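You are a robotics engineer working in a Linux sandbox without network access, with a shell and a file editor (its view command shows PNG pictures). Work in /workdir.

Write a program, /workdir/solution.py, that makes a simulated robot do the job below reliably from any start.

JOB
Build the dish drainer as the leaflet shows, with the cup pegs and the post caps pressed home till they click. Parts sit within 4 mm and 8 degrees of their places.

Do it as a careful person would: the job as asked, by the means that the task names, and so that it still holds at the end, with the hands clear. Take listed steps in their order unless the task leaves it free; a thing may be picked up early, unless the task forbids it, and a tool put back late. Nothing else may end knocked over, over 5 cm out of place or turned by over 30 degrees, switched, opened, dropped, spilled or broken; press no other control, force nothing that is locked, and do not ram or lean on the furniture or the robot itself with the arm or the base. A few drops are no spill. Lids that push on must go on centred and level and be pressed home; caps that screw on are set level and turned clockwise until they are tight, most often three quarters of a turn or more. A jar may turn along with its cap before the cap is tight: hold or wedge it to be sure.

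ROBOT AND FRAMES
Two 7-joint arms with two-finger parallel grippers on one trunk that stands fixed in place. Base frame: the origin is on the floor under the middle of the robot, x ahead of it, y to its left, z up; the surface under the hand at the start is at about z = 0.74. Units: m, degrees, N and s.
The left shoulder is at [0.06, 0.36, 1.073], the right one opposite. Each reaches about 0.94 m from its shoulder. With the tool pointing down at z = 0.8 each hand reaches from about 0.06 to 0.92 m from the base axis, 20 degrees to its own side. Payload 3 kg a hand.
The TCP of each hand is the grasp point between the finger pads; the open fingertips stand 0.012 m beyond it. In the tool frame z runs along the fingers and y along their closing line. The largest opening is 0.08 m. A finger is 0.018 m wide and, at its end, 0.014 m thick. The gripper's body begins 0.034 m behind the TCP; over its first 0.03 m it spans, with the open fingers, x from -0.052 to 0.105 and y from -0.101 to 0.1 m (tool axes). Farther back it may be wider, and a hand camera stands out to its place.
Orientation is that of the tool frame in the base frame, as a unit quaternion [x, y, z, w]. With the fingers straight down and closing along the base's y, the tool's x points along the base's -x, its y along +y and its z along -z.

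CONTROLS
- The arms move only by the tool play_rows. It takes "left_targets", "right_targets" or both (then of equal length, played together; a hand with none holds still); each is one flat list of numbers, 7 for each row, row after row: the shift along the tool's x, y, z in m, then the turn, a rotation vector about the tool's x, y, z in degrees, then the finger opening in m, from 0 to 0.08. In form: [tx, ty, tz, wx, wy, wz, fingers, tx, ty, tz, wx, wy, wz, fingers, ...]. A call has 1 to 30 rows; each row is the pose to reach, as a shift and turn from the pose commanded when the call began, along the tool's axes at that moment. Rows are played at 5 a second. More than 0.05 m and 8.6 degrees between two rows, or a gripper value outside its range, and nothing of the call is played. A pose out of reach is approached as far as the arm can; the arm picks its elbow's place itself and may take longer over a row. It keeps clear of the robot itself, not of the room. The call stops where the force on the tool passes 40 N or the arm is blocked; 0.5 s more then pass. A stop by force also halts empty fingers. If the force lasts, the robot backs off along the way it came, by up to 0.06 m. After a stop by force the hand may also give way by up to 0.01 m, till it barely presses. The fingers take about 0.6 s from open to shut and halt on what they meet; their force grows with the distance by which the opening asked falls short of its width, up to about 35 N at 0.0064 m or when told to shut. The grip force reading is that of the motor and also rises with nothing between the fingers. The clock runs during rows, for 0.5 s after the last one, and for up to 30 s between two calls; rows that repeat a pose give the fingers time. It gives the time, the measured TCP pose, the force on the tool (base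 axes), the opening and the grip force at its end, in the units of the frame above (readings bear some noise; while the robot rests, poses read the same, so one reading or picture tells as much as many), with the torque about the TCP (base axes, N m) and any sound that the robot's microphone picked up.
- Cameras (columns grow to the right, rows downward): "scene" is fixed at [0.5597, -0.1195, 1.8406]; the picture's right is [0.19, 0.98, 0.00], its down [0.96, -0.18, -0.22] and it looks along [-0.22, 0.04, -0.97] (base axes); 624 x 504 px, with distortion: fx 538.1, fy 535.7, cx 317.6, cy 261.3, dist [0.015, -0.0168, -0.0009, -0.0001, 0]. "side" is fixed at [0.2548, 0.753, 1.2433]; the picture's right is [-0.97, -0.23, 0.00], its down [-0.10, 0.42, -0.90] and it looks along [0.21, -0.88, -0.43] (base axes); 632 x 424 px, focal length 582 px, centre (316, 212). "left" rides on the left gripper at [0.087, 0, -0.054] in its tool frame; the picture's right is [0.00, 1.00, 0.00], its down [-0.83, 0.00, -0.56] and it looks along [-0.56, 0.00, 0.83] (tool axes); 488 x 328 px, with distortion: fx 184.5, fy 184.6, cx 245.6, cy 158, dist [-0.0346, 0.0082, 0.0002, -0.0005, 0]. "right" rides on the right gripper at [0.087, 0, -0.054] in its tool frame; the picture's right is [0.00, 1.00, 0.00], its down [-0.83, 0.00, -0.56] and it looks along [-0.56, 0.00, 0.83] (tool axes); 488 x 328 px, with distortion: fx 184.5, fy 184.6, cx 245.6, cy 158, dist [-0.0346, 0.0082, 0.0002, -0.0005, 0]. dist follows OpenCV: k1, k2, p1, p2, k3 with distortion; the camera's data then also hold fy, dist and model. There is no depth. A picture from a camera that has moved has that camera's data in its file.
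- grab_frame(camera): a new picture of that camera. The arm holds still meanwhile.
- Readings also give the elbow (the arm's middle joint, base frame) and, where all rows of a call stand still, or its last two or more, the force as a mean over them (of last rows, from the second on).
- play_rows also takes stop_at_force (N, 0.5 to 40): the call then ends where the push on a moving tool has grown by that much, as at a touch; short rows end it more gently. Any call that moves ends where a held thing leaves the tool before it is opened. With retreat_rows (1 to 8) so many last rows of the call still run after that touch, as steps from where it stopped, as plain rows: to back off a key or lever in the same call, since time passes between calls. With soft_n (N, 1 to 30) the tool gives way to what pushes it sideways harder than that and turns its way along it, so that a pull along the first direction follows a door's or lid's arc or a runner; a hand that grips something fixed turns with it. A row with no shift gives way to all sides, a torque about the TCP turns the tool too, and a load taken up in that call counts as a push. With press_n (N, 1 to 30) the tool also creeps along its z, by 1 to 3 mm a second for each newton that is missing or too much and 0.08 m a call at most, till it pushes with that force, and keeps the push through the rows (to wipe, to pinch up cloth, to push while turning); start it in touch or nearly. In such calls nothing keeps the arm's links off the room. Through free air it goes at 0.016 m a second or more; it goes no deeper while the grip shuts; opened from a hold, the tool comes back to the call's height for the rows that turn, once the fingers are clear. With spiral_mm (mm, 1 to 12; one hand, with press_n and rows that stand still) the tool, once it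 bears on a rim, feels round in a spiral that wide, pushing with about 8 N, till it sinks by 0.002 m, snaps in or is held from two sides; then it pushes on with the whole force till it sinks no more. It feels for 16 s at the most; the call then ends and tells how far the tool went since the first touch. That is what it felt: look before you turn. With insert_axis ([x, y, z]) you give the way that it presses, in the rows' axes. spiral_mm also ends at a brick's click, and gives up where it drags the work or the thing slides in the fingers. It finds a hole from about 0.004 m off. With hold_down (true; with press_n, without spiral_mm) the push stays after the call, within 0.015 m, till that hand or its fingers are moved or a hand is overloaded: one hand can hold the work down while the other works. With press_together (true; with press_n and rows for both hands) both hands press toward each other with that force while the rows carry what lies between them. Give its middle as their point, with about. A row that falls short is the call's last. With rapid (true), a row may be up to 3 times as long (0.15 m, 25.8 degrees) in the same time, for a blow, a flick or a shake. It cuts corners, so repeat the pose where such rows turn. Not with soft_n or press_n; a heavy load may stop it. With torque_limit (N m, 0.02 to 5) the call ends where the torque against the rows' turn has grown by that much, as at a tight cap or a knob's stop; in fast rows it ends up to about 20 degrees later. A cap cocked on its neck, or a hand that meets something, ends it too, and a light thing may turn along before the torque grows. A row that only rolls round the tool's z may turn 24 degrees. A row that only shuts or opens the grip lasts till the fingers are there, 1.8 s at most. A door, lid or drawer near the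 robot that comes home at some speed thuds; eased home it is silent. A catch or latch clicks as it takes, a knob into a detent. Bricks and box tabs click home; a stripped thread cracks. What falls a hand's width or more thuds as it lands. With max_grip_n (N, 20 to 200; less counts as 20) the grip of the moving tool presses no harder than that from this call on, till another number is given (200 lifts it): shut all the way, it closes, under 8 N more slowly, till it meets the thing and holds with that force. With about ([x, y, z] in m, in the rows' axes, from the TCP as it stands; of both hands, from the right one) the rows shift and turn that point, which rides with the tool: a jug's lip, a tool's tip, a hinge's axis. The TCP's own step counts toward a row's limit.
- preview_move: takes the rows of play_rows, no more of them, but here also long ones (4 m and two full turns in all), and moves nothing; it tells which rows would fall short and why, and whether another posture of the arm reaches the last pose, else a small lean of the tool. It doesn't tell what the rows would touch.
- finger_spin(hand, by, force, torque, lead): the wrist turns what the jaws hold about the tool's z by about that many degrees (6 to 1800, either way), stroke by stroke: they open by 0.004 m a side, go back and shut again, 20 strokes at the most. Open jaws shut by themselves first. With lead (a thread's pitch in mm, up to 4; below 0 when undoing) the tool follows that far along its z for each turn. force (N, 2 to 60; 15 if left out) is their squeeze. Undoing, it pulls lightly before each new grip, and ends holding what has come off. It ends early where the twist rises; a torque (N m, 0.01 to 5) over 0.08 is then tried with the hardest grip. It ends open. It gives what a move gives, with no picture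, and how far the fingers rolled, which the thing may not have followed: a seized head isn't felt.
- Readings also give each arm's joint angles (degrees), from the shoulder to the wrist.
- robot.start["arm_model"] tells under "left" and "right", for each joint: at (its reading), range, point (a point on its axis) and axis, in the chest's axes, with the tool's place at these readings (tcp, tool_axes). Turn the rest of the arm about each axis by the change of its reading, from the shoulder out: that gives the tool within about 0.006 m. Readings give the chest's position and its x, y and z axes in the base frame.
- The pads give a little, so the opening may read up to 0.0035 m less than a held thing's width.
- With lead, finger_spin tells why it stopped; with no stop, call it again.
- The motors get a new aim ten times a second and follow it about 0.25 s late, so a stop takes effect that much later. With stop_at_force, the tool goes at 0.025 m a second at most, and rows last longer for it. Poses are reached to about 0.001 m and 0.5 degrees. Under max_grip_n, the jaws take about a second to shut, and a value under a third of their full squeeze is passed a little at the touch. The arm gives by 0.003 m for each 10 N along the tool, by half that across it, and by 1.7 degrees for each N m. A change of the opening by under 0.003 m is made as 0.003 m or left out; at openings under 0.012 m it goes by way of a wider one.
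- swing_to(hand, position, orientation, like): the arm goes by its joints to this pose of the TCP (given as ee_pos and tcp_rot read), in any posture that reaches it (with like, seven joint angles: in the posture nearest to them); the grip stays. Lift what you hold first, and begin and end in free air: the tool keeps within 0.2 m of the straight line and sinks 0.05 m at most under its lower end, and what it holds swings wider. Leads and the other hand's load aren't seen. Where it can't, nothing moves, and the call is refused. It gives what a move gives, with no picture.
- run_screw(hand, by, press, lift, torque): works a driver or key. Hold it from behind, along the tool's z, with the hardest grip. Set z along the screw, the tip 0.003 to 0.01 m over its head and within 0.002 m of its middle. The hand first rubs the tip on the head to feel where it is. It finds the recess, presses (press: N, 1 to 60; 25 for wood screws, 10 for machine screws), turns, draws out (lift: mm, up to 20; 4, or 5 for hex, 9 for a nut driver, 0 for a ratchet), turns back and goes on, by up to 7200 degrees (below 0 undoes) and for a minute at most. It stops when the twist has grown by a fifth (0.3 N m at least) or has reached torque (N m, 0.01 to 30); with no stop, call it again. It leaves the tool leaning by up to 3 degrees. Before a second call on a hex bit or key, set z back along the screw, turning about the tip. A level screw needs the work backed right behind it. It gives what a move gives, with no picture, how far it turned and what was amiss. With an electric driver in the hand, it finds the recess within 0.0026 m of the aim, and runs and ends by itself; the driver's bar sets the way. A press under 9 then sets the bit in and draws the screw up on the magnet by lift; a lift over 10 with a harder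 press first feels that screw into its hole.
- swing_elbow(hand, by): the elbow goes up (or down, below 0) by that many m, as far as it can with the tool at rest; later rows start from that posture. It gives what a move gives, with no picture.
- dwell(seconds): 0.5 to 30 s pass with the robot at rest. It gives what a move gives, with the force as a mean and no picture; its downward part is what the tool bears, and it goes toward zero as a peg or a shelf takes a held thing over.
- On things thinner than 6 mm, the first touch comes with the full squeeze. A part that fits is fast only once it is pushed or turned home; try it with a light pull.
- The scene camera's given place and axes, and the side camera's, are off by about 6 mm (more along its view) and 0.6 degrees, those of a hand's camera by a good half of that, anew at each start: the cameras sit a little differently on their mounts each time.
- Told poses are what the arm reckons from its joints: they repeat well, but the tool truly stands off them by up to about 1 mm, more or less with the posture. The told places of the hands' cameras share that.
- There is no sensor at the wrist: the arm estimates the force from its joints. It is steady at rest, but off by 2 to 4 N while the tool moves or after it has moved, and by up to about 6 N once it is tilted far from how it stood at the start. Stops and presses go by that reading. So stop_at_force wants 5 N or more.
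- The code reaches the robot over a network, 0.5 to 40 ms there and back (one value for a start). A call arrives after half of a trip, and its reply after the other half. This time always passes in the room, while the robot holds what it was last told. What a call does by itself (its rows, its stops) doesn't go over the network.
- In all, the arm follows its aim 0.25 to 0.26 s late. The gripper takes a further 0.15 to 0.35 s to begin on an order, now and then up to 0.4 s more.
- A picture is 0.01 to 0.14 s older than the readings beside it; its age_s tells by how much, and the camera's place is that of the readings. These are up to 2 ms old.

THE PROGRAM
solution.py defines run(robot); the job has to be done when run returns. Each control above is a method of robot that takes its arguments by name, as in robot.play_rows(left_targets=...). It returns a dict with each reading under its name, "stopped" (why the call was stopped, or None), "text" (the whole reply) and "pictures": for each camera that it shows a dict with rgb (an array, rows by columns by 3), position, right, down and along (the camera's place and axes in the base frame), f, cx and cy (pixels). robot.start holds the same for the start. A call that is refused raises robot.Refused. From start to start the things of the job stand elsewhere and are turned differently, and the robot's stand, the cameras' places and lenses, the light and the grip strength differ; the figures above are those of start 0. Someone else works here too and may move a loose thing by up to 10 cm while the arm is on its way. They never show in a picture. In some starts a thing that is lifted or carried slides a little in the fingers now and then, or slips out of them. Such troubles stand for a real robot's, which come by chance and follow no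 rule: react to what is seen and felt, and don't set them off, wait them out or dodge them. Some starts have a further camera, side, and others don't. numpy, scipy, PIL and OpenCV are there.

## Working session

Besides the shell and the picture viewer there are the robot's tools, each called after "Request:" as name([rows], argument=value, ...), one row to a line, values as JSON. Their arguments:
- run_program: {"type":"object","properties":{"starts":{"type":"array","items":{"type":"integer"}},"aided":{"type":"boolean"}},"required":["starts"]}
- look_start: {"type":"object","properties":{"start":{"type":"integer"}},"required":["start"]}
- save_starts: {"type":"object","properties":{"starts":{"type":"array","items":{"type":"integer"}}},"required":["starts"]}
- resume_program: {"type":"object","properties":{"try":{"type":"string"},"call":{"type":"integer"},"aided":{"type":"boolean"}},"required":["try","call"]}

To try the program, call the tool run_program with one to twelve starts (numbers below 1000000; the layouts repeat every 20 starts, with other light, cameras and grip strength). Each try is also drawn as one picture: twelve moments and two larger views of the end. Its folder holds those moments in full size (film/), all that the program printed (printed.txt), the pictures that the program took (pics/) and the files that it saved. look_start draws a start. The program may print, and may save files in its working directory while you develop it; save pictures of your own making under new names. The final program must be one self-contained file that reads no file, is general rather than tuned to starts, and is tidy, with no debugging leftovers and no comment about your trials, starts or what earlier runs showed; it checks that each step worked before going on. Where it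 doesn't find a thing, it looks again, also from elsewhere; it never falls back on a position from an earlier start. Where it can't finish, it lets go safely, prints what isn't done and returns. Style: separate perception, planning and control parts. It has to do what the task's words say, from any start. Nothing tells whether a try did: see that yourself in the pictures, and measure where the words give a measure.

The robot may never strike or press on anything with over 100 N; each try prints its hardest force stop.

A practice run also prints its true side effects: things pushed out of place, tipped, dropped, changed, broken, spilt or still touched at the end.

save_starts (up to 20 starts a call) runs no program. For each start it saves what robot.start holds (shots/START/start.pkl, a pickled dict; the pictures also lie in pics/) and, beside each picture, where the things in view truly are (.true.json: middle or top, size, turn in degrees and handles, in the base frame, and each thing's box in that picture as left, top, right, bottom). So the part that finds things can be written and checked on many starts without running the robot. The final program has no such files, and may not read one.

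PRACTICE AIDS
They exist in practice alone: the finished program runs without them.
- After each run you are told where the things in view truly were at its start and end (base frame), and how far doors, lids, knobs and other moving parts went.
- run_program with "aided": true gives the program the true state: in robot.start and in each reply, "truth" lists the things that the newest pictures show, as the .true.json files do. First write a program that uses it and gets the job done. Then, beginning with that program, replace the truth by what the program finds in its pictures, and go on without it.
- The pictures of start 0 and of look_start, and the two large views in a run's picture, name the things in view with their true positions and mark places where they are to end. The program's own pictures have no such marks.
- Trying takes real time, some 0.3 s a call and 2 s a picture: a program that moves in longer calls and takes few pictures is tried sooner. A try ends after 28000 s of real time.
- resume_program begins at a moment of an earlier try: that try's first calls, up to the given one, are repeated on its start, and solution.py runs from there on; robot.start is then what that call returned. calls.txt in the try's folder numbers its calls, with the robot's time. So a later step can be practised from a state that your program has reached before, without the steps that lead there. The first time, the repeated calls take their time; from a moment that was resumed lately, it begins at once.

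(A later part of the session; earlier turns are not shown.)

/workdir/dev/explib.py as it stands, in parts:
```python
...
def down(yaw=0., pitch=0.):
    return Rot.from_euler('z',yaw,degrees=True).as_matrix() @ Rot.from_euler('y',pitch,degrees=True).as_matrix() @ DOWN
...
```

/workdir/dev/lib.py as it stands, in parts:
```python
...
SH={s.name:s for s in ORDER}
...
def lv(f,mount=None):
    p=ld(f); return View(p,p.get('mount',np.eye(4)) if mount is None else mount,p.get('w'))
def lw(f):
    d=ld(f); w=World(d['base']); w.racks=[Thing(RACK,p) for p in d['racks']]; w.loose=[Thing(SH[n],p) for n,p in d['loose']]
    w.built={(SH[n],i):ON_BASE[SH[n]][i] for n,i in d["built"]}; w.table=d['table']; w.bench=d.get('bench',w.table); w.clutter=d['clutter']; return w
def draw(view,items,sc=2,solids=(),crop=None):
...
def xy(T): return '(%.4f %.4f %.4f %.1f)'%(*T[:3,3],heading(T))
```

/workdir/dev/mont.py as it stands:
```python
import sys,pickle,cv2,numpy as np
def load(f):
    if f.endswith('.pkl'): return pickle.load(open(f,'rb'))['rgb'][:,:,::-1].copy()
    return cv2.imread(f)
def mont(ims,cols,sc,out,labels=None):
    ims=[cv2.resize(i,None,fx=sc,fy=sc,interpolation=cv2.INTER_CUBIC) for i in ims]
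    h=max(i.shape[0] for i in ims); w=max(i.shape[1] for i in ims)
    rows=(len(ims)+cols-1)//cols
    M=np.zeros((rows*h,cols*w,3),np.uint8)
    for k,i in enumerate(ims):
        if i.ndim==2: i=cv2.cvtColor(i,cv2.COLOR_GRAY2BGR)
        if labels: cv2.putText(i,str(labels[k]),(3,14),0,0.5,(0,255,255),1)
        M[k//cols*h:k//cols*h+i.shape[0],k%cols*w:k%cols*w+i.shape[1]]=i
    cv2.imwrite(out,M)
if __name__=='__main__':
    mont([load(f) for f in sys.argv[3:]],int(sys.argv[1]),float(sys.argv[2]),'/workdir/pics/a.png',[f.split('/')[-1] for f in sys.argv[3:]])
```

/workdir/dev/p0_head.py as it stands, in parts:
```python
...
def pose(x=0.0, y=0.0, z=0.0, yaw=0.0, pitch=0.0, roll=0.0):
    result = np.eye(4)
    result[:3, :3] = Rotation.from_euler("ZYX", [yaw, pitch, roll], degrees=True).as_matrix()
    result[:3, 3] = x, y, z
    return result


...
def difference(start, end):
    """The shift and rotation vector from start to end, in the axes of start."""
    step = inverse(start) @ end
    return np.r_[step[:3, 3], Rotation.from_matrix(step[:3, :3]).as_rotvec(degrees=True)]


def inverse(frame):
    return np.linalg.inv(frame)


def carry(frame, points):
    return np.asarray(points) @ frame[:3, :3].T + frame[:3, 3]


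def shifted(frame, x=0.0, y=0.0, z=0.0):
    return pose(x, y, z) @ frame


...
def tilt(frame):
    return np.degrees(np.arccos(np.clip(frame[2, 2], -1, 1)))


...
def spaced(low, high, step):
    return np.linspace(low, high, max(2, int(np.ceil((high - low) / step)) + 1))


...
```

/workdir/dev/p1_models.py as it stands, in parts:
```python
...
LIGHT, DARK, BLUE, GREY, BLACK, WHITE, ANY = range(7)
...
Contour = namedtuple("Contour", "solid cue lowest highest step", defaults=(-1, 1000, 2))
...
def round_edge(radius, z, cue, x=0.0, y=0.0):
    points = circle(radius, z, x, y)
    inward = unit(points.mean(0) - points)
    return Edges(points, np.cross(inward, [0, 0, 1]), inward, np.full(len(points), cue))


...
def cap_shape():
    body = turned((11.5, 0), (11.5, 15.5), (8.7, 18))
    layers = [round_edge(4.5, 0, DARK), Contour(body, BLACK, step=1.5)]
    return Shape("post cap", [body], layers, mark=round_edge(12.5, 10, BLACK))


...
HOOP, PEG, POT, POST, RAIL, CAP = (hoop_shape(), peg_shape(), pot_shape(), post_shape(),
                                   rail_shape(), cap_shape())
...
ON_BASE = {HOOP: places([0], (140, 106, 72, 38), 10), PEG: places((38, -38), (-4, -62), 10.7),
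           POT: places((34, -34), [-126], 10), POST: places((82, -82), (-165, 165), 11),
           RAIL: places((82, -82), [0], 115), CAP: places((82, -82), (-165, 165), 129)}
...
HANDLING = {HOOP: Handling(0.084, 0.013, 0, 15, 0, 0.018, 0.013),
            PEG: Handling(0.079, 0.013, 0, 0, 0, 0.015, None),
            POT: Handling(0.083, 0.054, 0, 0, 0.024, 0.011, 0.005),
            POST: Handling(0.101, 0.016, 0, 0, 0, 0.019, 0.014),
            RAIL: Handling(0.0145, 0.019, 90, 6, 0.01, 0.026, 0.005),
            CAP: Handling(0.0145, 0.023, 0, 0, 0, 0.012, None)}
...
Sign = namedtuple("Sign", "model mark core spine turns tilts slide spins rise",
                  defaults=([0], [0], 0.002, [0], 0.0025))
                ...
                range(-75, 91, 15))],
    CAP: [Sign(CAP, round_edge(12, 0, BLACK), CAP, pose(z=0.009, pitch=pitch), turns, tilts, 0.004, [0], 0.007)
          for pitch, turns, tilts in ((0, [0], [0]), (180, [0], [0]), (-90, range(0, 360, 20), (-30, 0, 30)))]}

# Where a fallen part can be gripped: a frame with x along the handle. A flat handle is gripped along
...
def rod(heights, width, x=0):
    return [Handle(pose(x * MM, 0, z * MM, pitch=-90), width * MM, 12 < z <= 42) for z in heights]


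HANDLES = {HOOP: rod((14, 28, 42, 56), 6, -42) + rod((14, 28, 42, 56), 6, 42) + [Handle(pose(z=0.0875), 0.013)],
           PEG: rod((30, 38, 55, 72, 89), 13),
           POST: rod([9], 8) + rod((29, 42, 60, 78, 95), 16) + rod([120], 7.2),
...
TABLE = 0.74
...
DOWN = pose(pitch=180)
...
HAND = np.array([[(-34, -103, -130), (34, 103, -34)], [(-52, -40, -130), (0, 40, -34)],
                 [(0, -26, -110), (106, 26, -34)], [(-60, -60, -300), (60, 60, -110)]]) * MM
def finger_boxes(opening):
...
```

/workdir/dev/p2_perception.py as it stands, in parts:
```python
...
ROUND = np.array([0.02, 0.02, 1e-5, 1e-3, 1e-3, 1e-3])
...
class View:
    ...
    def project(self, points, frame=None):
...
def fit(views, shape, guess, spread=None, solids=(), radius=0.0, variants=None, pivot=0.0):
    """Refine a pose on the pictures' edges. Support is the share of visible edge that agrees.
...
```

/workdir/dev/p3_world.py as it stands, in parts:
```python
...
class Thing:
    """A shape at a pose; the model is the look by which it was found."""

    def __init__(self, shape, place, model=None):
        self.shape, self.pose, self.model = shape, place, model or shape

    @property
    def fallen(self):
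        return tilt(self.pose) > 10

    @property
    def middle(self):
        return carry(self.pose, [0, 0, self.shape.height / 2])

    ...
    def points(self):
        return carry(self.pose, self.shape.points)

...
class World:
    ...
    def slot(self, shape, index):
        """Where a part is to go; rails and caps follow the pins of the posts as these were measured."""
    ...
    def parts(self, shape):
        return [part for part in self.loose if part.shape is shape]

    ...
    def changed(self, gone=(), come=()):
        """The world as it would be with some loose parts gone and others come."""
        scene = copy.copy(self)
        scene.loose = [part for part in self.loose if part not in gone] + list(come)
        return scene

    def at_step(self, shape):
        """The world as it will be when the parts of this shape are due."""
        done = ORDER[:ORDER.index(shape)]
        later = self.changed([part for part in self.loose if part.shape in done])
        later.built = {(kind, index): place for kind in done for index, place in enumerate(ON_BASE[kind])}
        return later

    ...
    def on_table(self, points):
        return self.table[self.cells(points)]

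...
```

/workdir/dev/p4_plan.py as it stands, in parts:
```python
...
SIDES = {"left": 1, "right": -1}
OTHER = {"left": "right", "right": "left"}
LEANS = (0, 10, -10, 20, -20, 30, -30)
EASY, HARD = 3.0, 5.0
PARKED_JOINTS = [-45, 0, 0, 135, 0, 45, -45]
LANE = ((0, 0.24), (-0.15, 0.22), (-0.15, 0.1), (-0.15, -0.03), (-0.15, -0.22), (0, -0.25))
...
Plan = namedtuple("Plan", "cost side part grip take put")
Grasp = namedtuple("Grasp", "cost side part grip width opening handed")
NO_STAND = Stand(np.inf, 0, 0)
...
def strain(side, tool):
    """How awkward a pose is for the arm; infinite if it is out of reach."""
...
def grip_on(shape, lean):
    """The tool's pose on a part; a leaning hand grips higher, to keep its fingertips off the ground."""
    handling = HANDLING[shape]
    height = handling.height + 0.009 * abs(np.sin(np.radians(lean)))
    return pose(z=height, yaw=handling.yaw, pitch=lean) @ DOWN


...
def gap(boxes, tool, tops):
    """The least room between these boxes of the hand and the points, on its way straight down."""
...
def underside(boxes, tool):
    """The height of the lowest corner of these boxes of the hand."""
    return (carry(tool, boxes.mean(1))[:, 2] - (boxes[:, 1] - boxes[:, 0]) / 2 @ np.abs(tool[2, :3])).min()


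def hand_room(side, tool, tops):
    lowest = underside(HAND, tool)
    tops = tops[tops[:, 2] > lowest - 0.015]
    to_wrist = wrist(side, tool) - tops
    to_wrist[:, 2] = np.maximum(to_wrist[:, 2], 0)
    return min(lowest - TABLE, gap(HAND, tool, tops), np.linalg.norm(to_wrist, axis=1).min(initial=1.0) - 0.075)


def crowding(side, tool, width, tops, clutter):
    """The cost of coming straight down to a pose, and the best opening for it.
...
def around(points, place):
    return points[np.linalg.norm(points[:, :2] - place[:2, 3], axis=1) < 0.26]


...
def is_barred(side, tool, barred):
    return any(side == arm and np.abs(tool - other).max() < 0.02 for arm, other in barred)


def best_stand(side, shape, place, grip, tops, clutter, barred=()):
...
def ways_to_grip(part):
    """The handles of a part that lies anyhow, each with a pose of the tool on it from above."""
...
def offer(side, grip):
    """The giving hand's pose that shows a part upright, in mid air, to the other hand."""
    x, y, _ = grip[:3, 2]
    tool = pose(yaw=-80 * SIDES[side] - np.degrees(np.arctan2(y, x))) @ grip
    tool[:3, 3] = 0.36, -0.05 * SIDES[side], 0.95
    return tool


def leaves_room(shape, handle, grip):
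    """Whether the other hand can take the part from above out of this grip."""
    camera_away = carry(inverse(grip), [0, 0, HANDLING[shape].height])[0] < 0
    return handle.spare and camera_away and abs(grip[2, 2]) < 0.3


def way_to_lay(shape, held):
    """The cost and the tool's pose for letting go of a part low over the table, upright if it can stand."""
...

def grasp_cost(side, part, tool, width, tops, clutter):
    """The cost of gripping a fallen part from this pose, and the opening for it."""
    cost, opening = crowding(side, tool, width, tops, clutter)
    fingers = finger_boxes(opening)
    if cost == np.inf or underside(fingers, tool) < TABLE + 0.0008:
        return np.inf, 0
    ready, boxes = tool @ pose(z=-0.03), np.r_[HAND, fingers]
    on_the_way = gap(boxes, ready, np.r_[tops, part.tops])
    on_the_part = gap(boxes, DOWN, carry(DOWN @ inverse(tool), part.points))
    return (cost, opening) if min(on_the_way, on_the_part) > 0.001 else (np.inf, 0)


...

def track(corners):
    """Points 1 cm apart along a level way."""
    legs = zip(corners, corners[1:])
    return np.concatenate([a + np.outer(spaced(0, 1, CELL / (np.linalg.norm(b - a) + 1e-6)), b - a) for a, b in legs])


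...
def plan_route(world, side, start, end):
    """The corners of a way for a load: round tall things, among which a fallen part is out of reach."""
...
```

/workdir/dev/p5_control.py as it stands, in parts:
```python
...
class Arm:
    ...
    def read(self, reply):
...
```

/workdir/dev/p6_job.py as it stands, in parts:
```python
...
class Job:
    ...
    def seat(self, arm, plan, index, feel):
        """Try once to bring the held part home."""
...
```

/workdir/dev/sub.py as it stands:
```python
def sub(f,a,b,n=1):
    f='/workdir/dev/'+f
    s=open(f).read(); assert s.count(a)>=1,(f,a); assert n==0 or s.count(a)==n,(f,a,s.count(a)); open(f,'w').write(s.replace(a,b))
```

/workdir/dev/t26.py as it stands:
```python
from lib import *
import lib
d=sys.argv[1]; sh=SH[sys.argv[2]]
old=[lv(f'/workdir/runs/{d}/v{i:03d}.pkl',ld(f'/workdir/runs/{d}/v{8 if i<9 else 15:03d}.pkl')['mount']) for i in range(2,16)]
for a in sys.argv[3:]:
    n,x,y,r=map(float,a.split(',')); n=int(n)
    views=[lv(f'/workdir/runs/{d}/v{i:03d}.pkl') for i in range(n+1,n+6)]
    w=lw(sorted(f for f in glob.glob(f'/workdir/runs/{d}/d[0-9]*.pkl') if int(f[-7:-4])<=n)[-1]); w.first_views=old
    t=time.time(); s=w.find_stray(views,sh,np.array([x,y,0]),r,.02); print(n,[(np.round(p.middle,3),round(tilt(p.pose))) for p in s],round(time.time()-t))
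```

```bash
cd /workdir/dev; cat > t27.py <<'E'
from lib import *
d='023_start19'; n=203
views=[lv(f'/workdir/runs/{d}/v{i:03d}.pkl') for i in range(n+1,n+6)]
rows=[]
for g in (pose(.32,-.005,.741),pose(.32,-.005,.758,roll=180)):
    f=fit(views,CAP,g,ROUND+(0,0,.002,1,1,0),(),.008); print(xy(f.pose),tilt(f.pose),f.support,f.count)
    ims=[]
    for v in views:
        c=v.project(carry(f.pose,[[0,0,.009]]))[0].astype(int)
        if len(rows)==0: ims.append(cv2.resize(np.clip(v.rgb[c[1]-20:c[1]+20,c[0]-20:c[0]+20,::-1]*1.5,0,255).astype(np.uint8),None,fx=6,fy=6,interpolation=cv2.INTER_CUBIC))
    if ims: rows.append(np.hstack(ims))
    ims=[]
    for v in views:
        c=v.project(carry(f.pose,[[0,0,.009]]))[0].astype(int)
        ims.append(draw(v,[(CAP,f.pose)],6,crop=(c[0]-20,c[0]+20,c[1]-20,c[1]+20)))
    rows.append(np.hstack(ims))
cv2.imwrite('/workdir/pics/a.png',np.vstack(rows))
E
python3 t27.py
```

```text
(0.3200 -0.0051 0.7431 0.0) 0.5584742686664598 0.8144927536231884 345
(0.3201 -0.0046 0.7583 -0.0) 177.85894967239298 0.6673267326732674 505
```

View /workdir/pics/a.png

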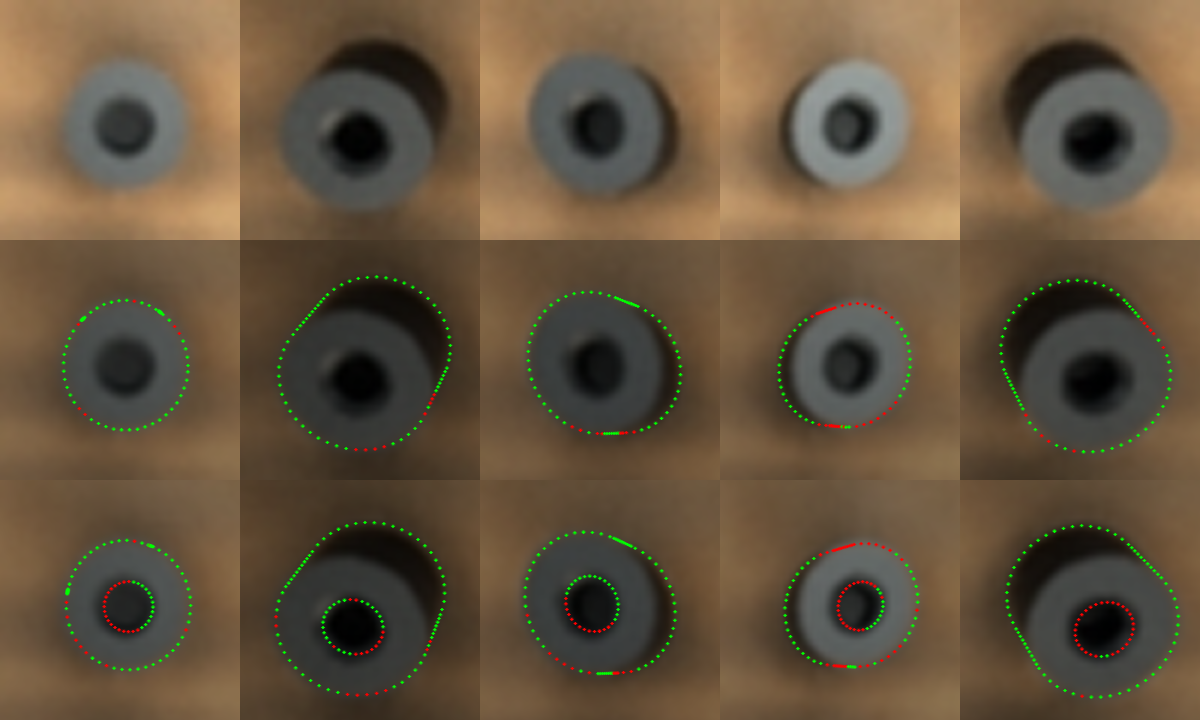

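```bash
cd /workdir/dev; python3 - <<'E'
from sub import sub
sub('p1_models.py','''    CAP: [Sign(CAP, round_edge(12, 0, BLACK), CAP, pose(z=0.009, pitch=pitch), turns, tilts, 0.004, [0], 0.007)
          for pitch, turns, tilts in ((0, [0], [0]), (180, [0], [0]), (-90, range(0, 360, 20), (-30, 0, 30)))]}
''','''    CAP: [Sign(CAP, round_edge(12, 0, BLACK), CAP, pose(z=0.009, pitch=-90), range(0, 360, 24), spaced(-90, 90, 30),
               0.007, [0], 0.005)]}
''')
sub('p1_models.py','round_edge(4.5, 0, DARK), Contour(body','round_edge(5.3, 0, DARK), Contour(body')
E
python3 t26.py 023_start19 'post cap' 233,.51,-.01,.24 238,.42,.08,.24 253,.42,-.52,.24 258,.57,-.42,.05 198,.35,-.06,.24 203,.32,0,.05 213,.31,.05,.24
```

```text
000    stray post cap [0.45 -0.01 0.77] 26 0.59 279 True True
233 [(array([ 0.451, -0.006,  0.766]), 26)] 10
000    stray post cap [0.46 -0.01 0.77] 18 0.68 279 True True
000    stray post cap [0.66 -0.15 0.82] 33 0.51 151 True False
238 [(array([ 0.455, -0.008,  0.767]), 18)] 9
000    stray post cap [0.57 -0.42 0.75] 81 0.73 170 True True
000    stray post cap [0.6 -0.29 0.88] 114 0.53 136 True False
000    stray post cap [0.61 -0.36 0.87] 36 0.51 138 True False
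253 [(array([ 0.57 , -0.424,  0.748]), 81)] 7
258 [] 8
000    stray post cap [0.32 -0.01 0.75] 178 0.85 404 True True
198 [(array([ 0.32 , -0.005,  0.749]), 178)] 9
000    stray post cap [0.32 -0.01 0.75] 179 0.9 404 True True
203 [(array([ 0.32 , -0.005,  0.75 ]), 179)] 8
000    stray post cap [0.29 0.05 0.75] 0 0.99 276 True True
213 [(array([0.288, 0.052, 0.75 ]), 0)] 10
```

```bash
cd /workdir/dev; python3 - <<'E'
from sub import sub
sub('p1_models.py','''range(0, 360, 24), spaced(-90, 90, 30),
               0.007, [0], 0.005)]}''','''range(0, 360, 20),
               (-90, -20, 0, 20, 90), 0.007, [0], 0.005)]}''')
E
python3 t26.py 023_start19 'post cap' 233,.51,-.01,.24 238,.42,.08,.24 198,.35,-.06,.24 203,.32,0,.05 213,.31,.05,.24
```

```text
000    stray post cap [0.45 -0.01 0.77] 2 0.68 276 True True
233 [(array([ 0.452, -0.007,  0.768]), 2)] 17
000    stray post cap [0.45 -0.01 0.77] 73 0.64 283 True True
238 [(array([ 0.454, -0.007,  0.765]), 73)] 12
000    stray post cap [0.32 -0.01 0.75] 178 0.86 404 True True
198 [(array([ 0.32 , -0.005,  0.749]), 178)] 13
000    stray post cap [0.32 -0.01 0.75] 180 0.88 404 True True
203 [(array([ 0.32 , -0.005,  0.75 ]), 180)] 9
000    stray post cap [0.29 0.05 0.75] 0 0.99 276 True True
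213 [(array([0.288, 0.052, 0.75 ]), 0)] 10
```

```bash
cd /workdir/dev; python3 - <<'E'
from sub import sub
s=open('p4_plan.py').read()
a=s.index('def grasp_cost('); b=s.index('def track(corners)')
s=s[:a]+'''def skewing(tool, skew):
    """A turn about the plumb line through the TCP."""
    return pose(*tool[:3, 3], skew) @ pose(*-tool[:3, 3])


def grasp_cost(side, part, tool, skew, width, tops, clutter):
    """The cost of gripping a fallen part from this pose, and the opening for it.

    Pads that stand askew to the part turn it as they close, and it needs room for that.
    """
    slant = np.radians(abs(skew))
    cost, opening = crowding(side, tool, width / np.cos(slant) + 0.021 * np.tan(slant), tops, clutter)
    fingers = finger_boxes(opening)
    if cost == np.inf or opening > 0.08 or underside(fingers, tool) < TABLE + 0.0008:
        return np.inf, 0
    ready, boxes = tool @ pose(z=-0.03), np.r_[HAND, fingers]
    rooms = [gap(boxes, ready, np.r_[tops, part.tops]), gap(boxes, DOWN, carry(DOWN @ inverse(tool), part.points))]
    for turn in (skew / 2, skew) if skew else ():
        rooms.append(gap(part.shape.box, shifted(skewing(tool, turn) @ part.pose, z=0.007), tops) + 0.003)
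    return (cost, opening) if min(rooms) > 0.001 else (np.inf, 0)


def grasps(part, takers):
    """All grasps on a part that lies anyhow, whatever lies round it, the easiest first."""
    shape, choices = part.shape, []
    for handle, square in ways_to_grip(part):
        grip = inverse(part.pose) @ square
        cost = tilt(square @ DOWN) / 30 + abs(square[2, 1]) * 4 + np.linalg.norm(square[:3, 3] - part.middle) * 10
        laying = 5 + way_to_lay(shape, inverse(grip))[0]
        for side in SIDES:
            handed = (OTHER[side] in takers and leaves_room(shape, handle, grip)
                      and strain(side, offer(side, grip)) < np.inf)
            choices += [Grasp(cost + laying * (not handed) + abs(skew) / 5, side, part,
                              inverse(part.pose) @ skewing(square, skew) @ square, skew, handle.width, handed)
                        for skew in SKEWS]
    return sorted(choices, key=lambda choice: choice.cost)


def plan_rescue(world, part, target=None, barred=(), movable=()):
    """The best grasp on a part that lies anyhow: to hand it over for the target, or else to lay it down.

    The grasp names those of the movable things that have to be taken out of its way first.
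    """
    tops, clutter = around(world.tops(part, *movable), part.pose), around(world.clutter, part.pose)
    others = {other: near for other in movable if len(near := around(other.tops, part.pose))}
    takers = [side for side in SIDES if target is not None and any(
        best_stand(side, part.shape, target, grip_on(part.shape, lean), world.tops(part), clutter[:0], barred).cost < np.inf
        for lean in LEANS)]
    best = Grasp(np.inf, *[None] * 6)
    for grasp in grasps(part, takers):
        if grasp.cost >= best.cost:
            break
        side, tool = grasp.side, part.pose @ grasp.grip
        if hand_room(side, tool @ pose(z=-SHORTS[-1]), tops) < 0.003:
            continue
        for short in SHORTS:
            tool = part.pose @ grasp.grip @ pose(z=-short)
            cost = grasp.cost + strain(side, tool) + short * 150
            if cost >= best.cost or is_barred(side, tool, barred):
                break
            more, opening = grasp_cost(side, part, tool, grasp.skew, grasp.width, tops, clutter)
            blockers = [other for other, near in others.items() if cost + more < best.cost and
                        grasp_cost(side, part, tool, grasp.skew, grasp.width, near, clutter)[0] > more + HARD]
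            if cost + more + 10 * len(blockers) < best.cost:
                best = grasp._replace(cost=cost + more + 10 * len(blockers), grip=inverse(part.pose) @ tool,
                                      opening=opening, blockers=blockers)
    return best if best.part else None


'''+s[b:]
open('p4_plan.py','w').write(s)
sub('p4_plan.py','Grasp = namedtuple("Grasp", "cost side part grip width opening handed")','Grasp = namedtuple("Grasp", "cost side part grip skew width handed opening blockers", defaults=(0, ()))')
sub('p4_plan.py','''EASY, HARD = 3.0, 5.0
''','''SKEWS = (0, 15, -15, 30, -30, 45, -45)
SHORTS = (0, 0.003, 0.006, 0.008, 0.0095)
EASY, HARD = 3.0, 5.0
''')
sub('p3_world.py','''    def at_step(self, shape):''','''    def loosened(self):
        """The world with those built parts counted as loose that can simply be lifted out again."""
        held = {(RAIL, index % 2) for shape, index in self.built if shape is CAP}
        held |= {(POST, index + end) for shape, index in self.built if shape is RAIL for end in (0, 2)}
        free = [(shape, index) for shape, index in self.built if HANDLING[shape].margin and (shape, index) not in held]
        scene = self.changed(come=[Thing(seat[0], self.base @ self.built[seat], seat=seat) for seat in free])
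        scene.built = {seat: place for seat, place in self.built.items() if seat not in free}
        return scene

    def at_step(self, shape):''')
sub('p3_world.py','''    """A shape at a pose; the model is the look by which it was found."""

    def __init__(self, shape, place, model=None):
        self.shape, self.pose, self.model = shape, place, model or shape
''','''    """A shape at a pose; the model is the look by which it was found, the seat its place in the drainer."""

    def __init__(self, shape, place, model=None, seat=None):
        self.shape, self.pose, self.model, self.seat = shape, place, model or shape, seat
''')
sub('p1_models.py','PEG: rod((30, 38, 55, 72, 89), 13),','PEG: rod([6], 8) + rod((30, 38, 55, 72, 91), 13),')
E
cat > t28.py <<'E'
# sample resting poses of dropped rods/caps; which means give a grasp?
from lib import *
import lib
from scipy.spatial import ConvexHull
def rest(w,sh,c,th,rng):
    tops=around(w.tops(),pose(*c,0))
    if sh is CAP:
        P=pose(*c,0,th,0,[0,90,180][rng.integers(3)])@pose(z=-.009); p=Thing(sh,P)
        d=np.linalg.norm(tops[:,:2]-c,axis=1)<.013; zs=tops[d,2]
        z=max(zs.max(initial=TABLE),TABLE)
        if z>TABLE+.019 or (len(zs) and np.ptp(zs)>.003): return None
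        return Thing(sh,shifted(P,z=z-p.points[:,2].min()))
    r={PEG:.0065,POST:.0079,POT:.027}[sh]; L=sh.height; u=np.array([np.cos(np.radians(th)),np.sin(np.radians(th))])
    s=(tops[:,:2]-c)@u; t=(tops[:,:2]-c)@[-u[1],u[0]]; m=(abs(s)<L/2)&(abs(t)<r)
    h=tops[m,2]+np.sqrt(r*r-t[m]**2)
    if len(h) and tops[m,2].max()>TABLE+.035: return None
    S=np.r_[s[m],-L/2,L/2]; H=np.r_[h,TABLE+r,TABLE+r]
    sl=min(np.linspace(-.5,.5,101),key=lambda k:(H-k*S).max()); z=(H-sl*S).max()
    return Thing(sh,pose(*c,z,th,90-np.degrees(np.arctan(sl)))@pose(z=-L/2))
def cases(sh,N,seed):
    rng=np.random.default_rng(seed); fs=sorted(glob.glob('/workdir/runs/023*/world.pkl'))
    while N:
        f=fs[rng.integers(len(fs))]; w=lw(f).at_step(sh); k=rng.integers(len(ON_BASE[sh]))
        for i in range(k): w.built[sh,i]=ON_BASE[sh][i]
        ps=w.parts(sh); src=ps[k]; w.loose=[p for p in w.loose if p not in ps[:k+1]]
        if sh is CAP: w.loose=[p for p in w.loose if p.shape is CAP]
        tgt=w.slot(sh,k)
        if rng.random()<.4: c=tgt[:2,3]; where='slot'
        else:
            tr=track(plan_route(w,'right' if sh is POT else 'left',src.pose,tgt)); c=tr[rng.integers(len(tr))]; where='way'
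        for _ in range(30):
            q=c+rng.normal(0,.035,2)
            if not w.on_table(np.r_[q,0][None])[0] or cKDTree(w.clutter[:,:2]).query(q)[0]<.02: continue
            p=rest(w,sh,q,rng.uniform(0,360),rng)
            if p: w.loose.append(p); N-=1; yield f.split('/')[-2],k,where,w,p,tgt; break
if __name__=='__main__':
    sh=SH[sys.argv[1]]
    for name,k,where,w,p,tgt in cases(sh,int(sys.argv[2]),1):
        t=time.time(); sc=w.loosened()
        g=plan_rescue(sc,p,tgt,(),[o for o in sc.loose if o is not p and not o.fallen])
        l=difference(w.base,pose(*p.middle))[:2]*1e3; ax=(inverse(w.base)@p.pose)[:3,2]
        print(name[4:],k,where,'at %4.0f %4.0f dir %3.0f'%(*l,np.degrees(np.arctan2(ax[1],ax[0]))%180),'NONE' if g is None else 'cost %.1f skew %d handed %d %s'%(g.cost,g.skew,g.handed,[b.shape.name.split()[1]+('*' if b.seat else '') for b in g.blockers]),'%.0fs'%(time.time()-t),flush=True)
E
export OMP_NUM_THREADS=1; (timeout 550 python3 t28.py 'cup peg' 50 > o1.txt &  timeout 550 python3 t28.py 'corner post' 50 > o2.txt; wait); for f in o1.txt o2.txt; do wc -l $f; grep -v "skew 0 handed . \[\]" $f; done
```

```text
50 o1.txt
start9 0 way at  -87  -20 dir 101 cost 6.9 skew -15 handed 1 [] 2s
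start9 3 way at  -54  376 dir 103 cost 12.2 skew 30 handed 1 [] 7s
start15 2 way at  -76  208 dir  59 cost 13.3 skew 0 handed 1 ['hoop*'] 39s
start17 0 slot at   48  -10 dir  38 cost 12.0 skew 15 handed 0 [] 28s
start18 0 way at   17   -8 dir 136 cost 25.9 skew -15 handed 0 ['hoop*'] 30s
start17 1 way at -124  302 dir 106 cost 5.2 skew -15 handed 1 [] 3s
start18 0 way at -108  -50 dir  90 NONE 20s
start19 2 slot at   35  -54 dir  34 cost 14.9 skew -30 handed 1 [] 4s
start13 3 slot at  -41  -31 dir 136 NONE 7s
start8 0 way at   -1   16 dir   4 cost 33.9 skew 0 handed 1 ['hoop*', 'hoop*', 'hoop*'] 41s
50 o2.txt
start15 1 way at -117  -61 dir  94 NONE 14s
start8 2 slot at   78  148 dir 168 cost 24.6 skew 0 handed 0 ['hoop*'] 49s
start9 0 way at   66  -94 dir 168 cost 24.5 skew 0 handed 0 ['pot*'] 16s
start9 3 slot at -105  146 dir  71 cost 6.7 skew -15 handed 1 [] 9s
start15 2 way at   23  246 dir 110 cost 5.2 skew 15 handed 1 [] 2s
start13 2 slot at   82  103 dir  13 cost 32.0 skew -15 handed 0 ['hoop*', 'hoop*'] 84s
start15 2 slot at  131  165 dir  20 cost 13.2 skew -30 handed 1 [] 20s
start17 0 slot at  122 -162 dir 114 cost 18.1 skew -15 handed 0 [] 20s
start15 1 way at -152 -162 dir 123 cost 6.7 skew 15 handed 1 [] 2s
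start8 3 way at  -26  275 dir 103 cost 7.3 skew -15 handed 1 [] 3s
```

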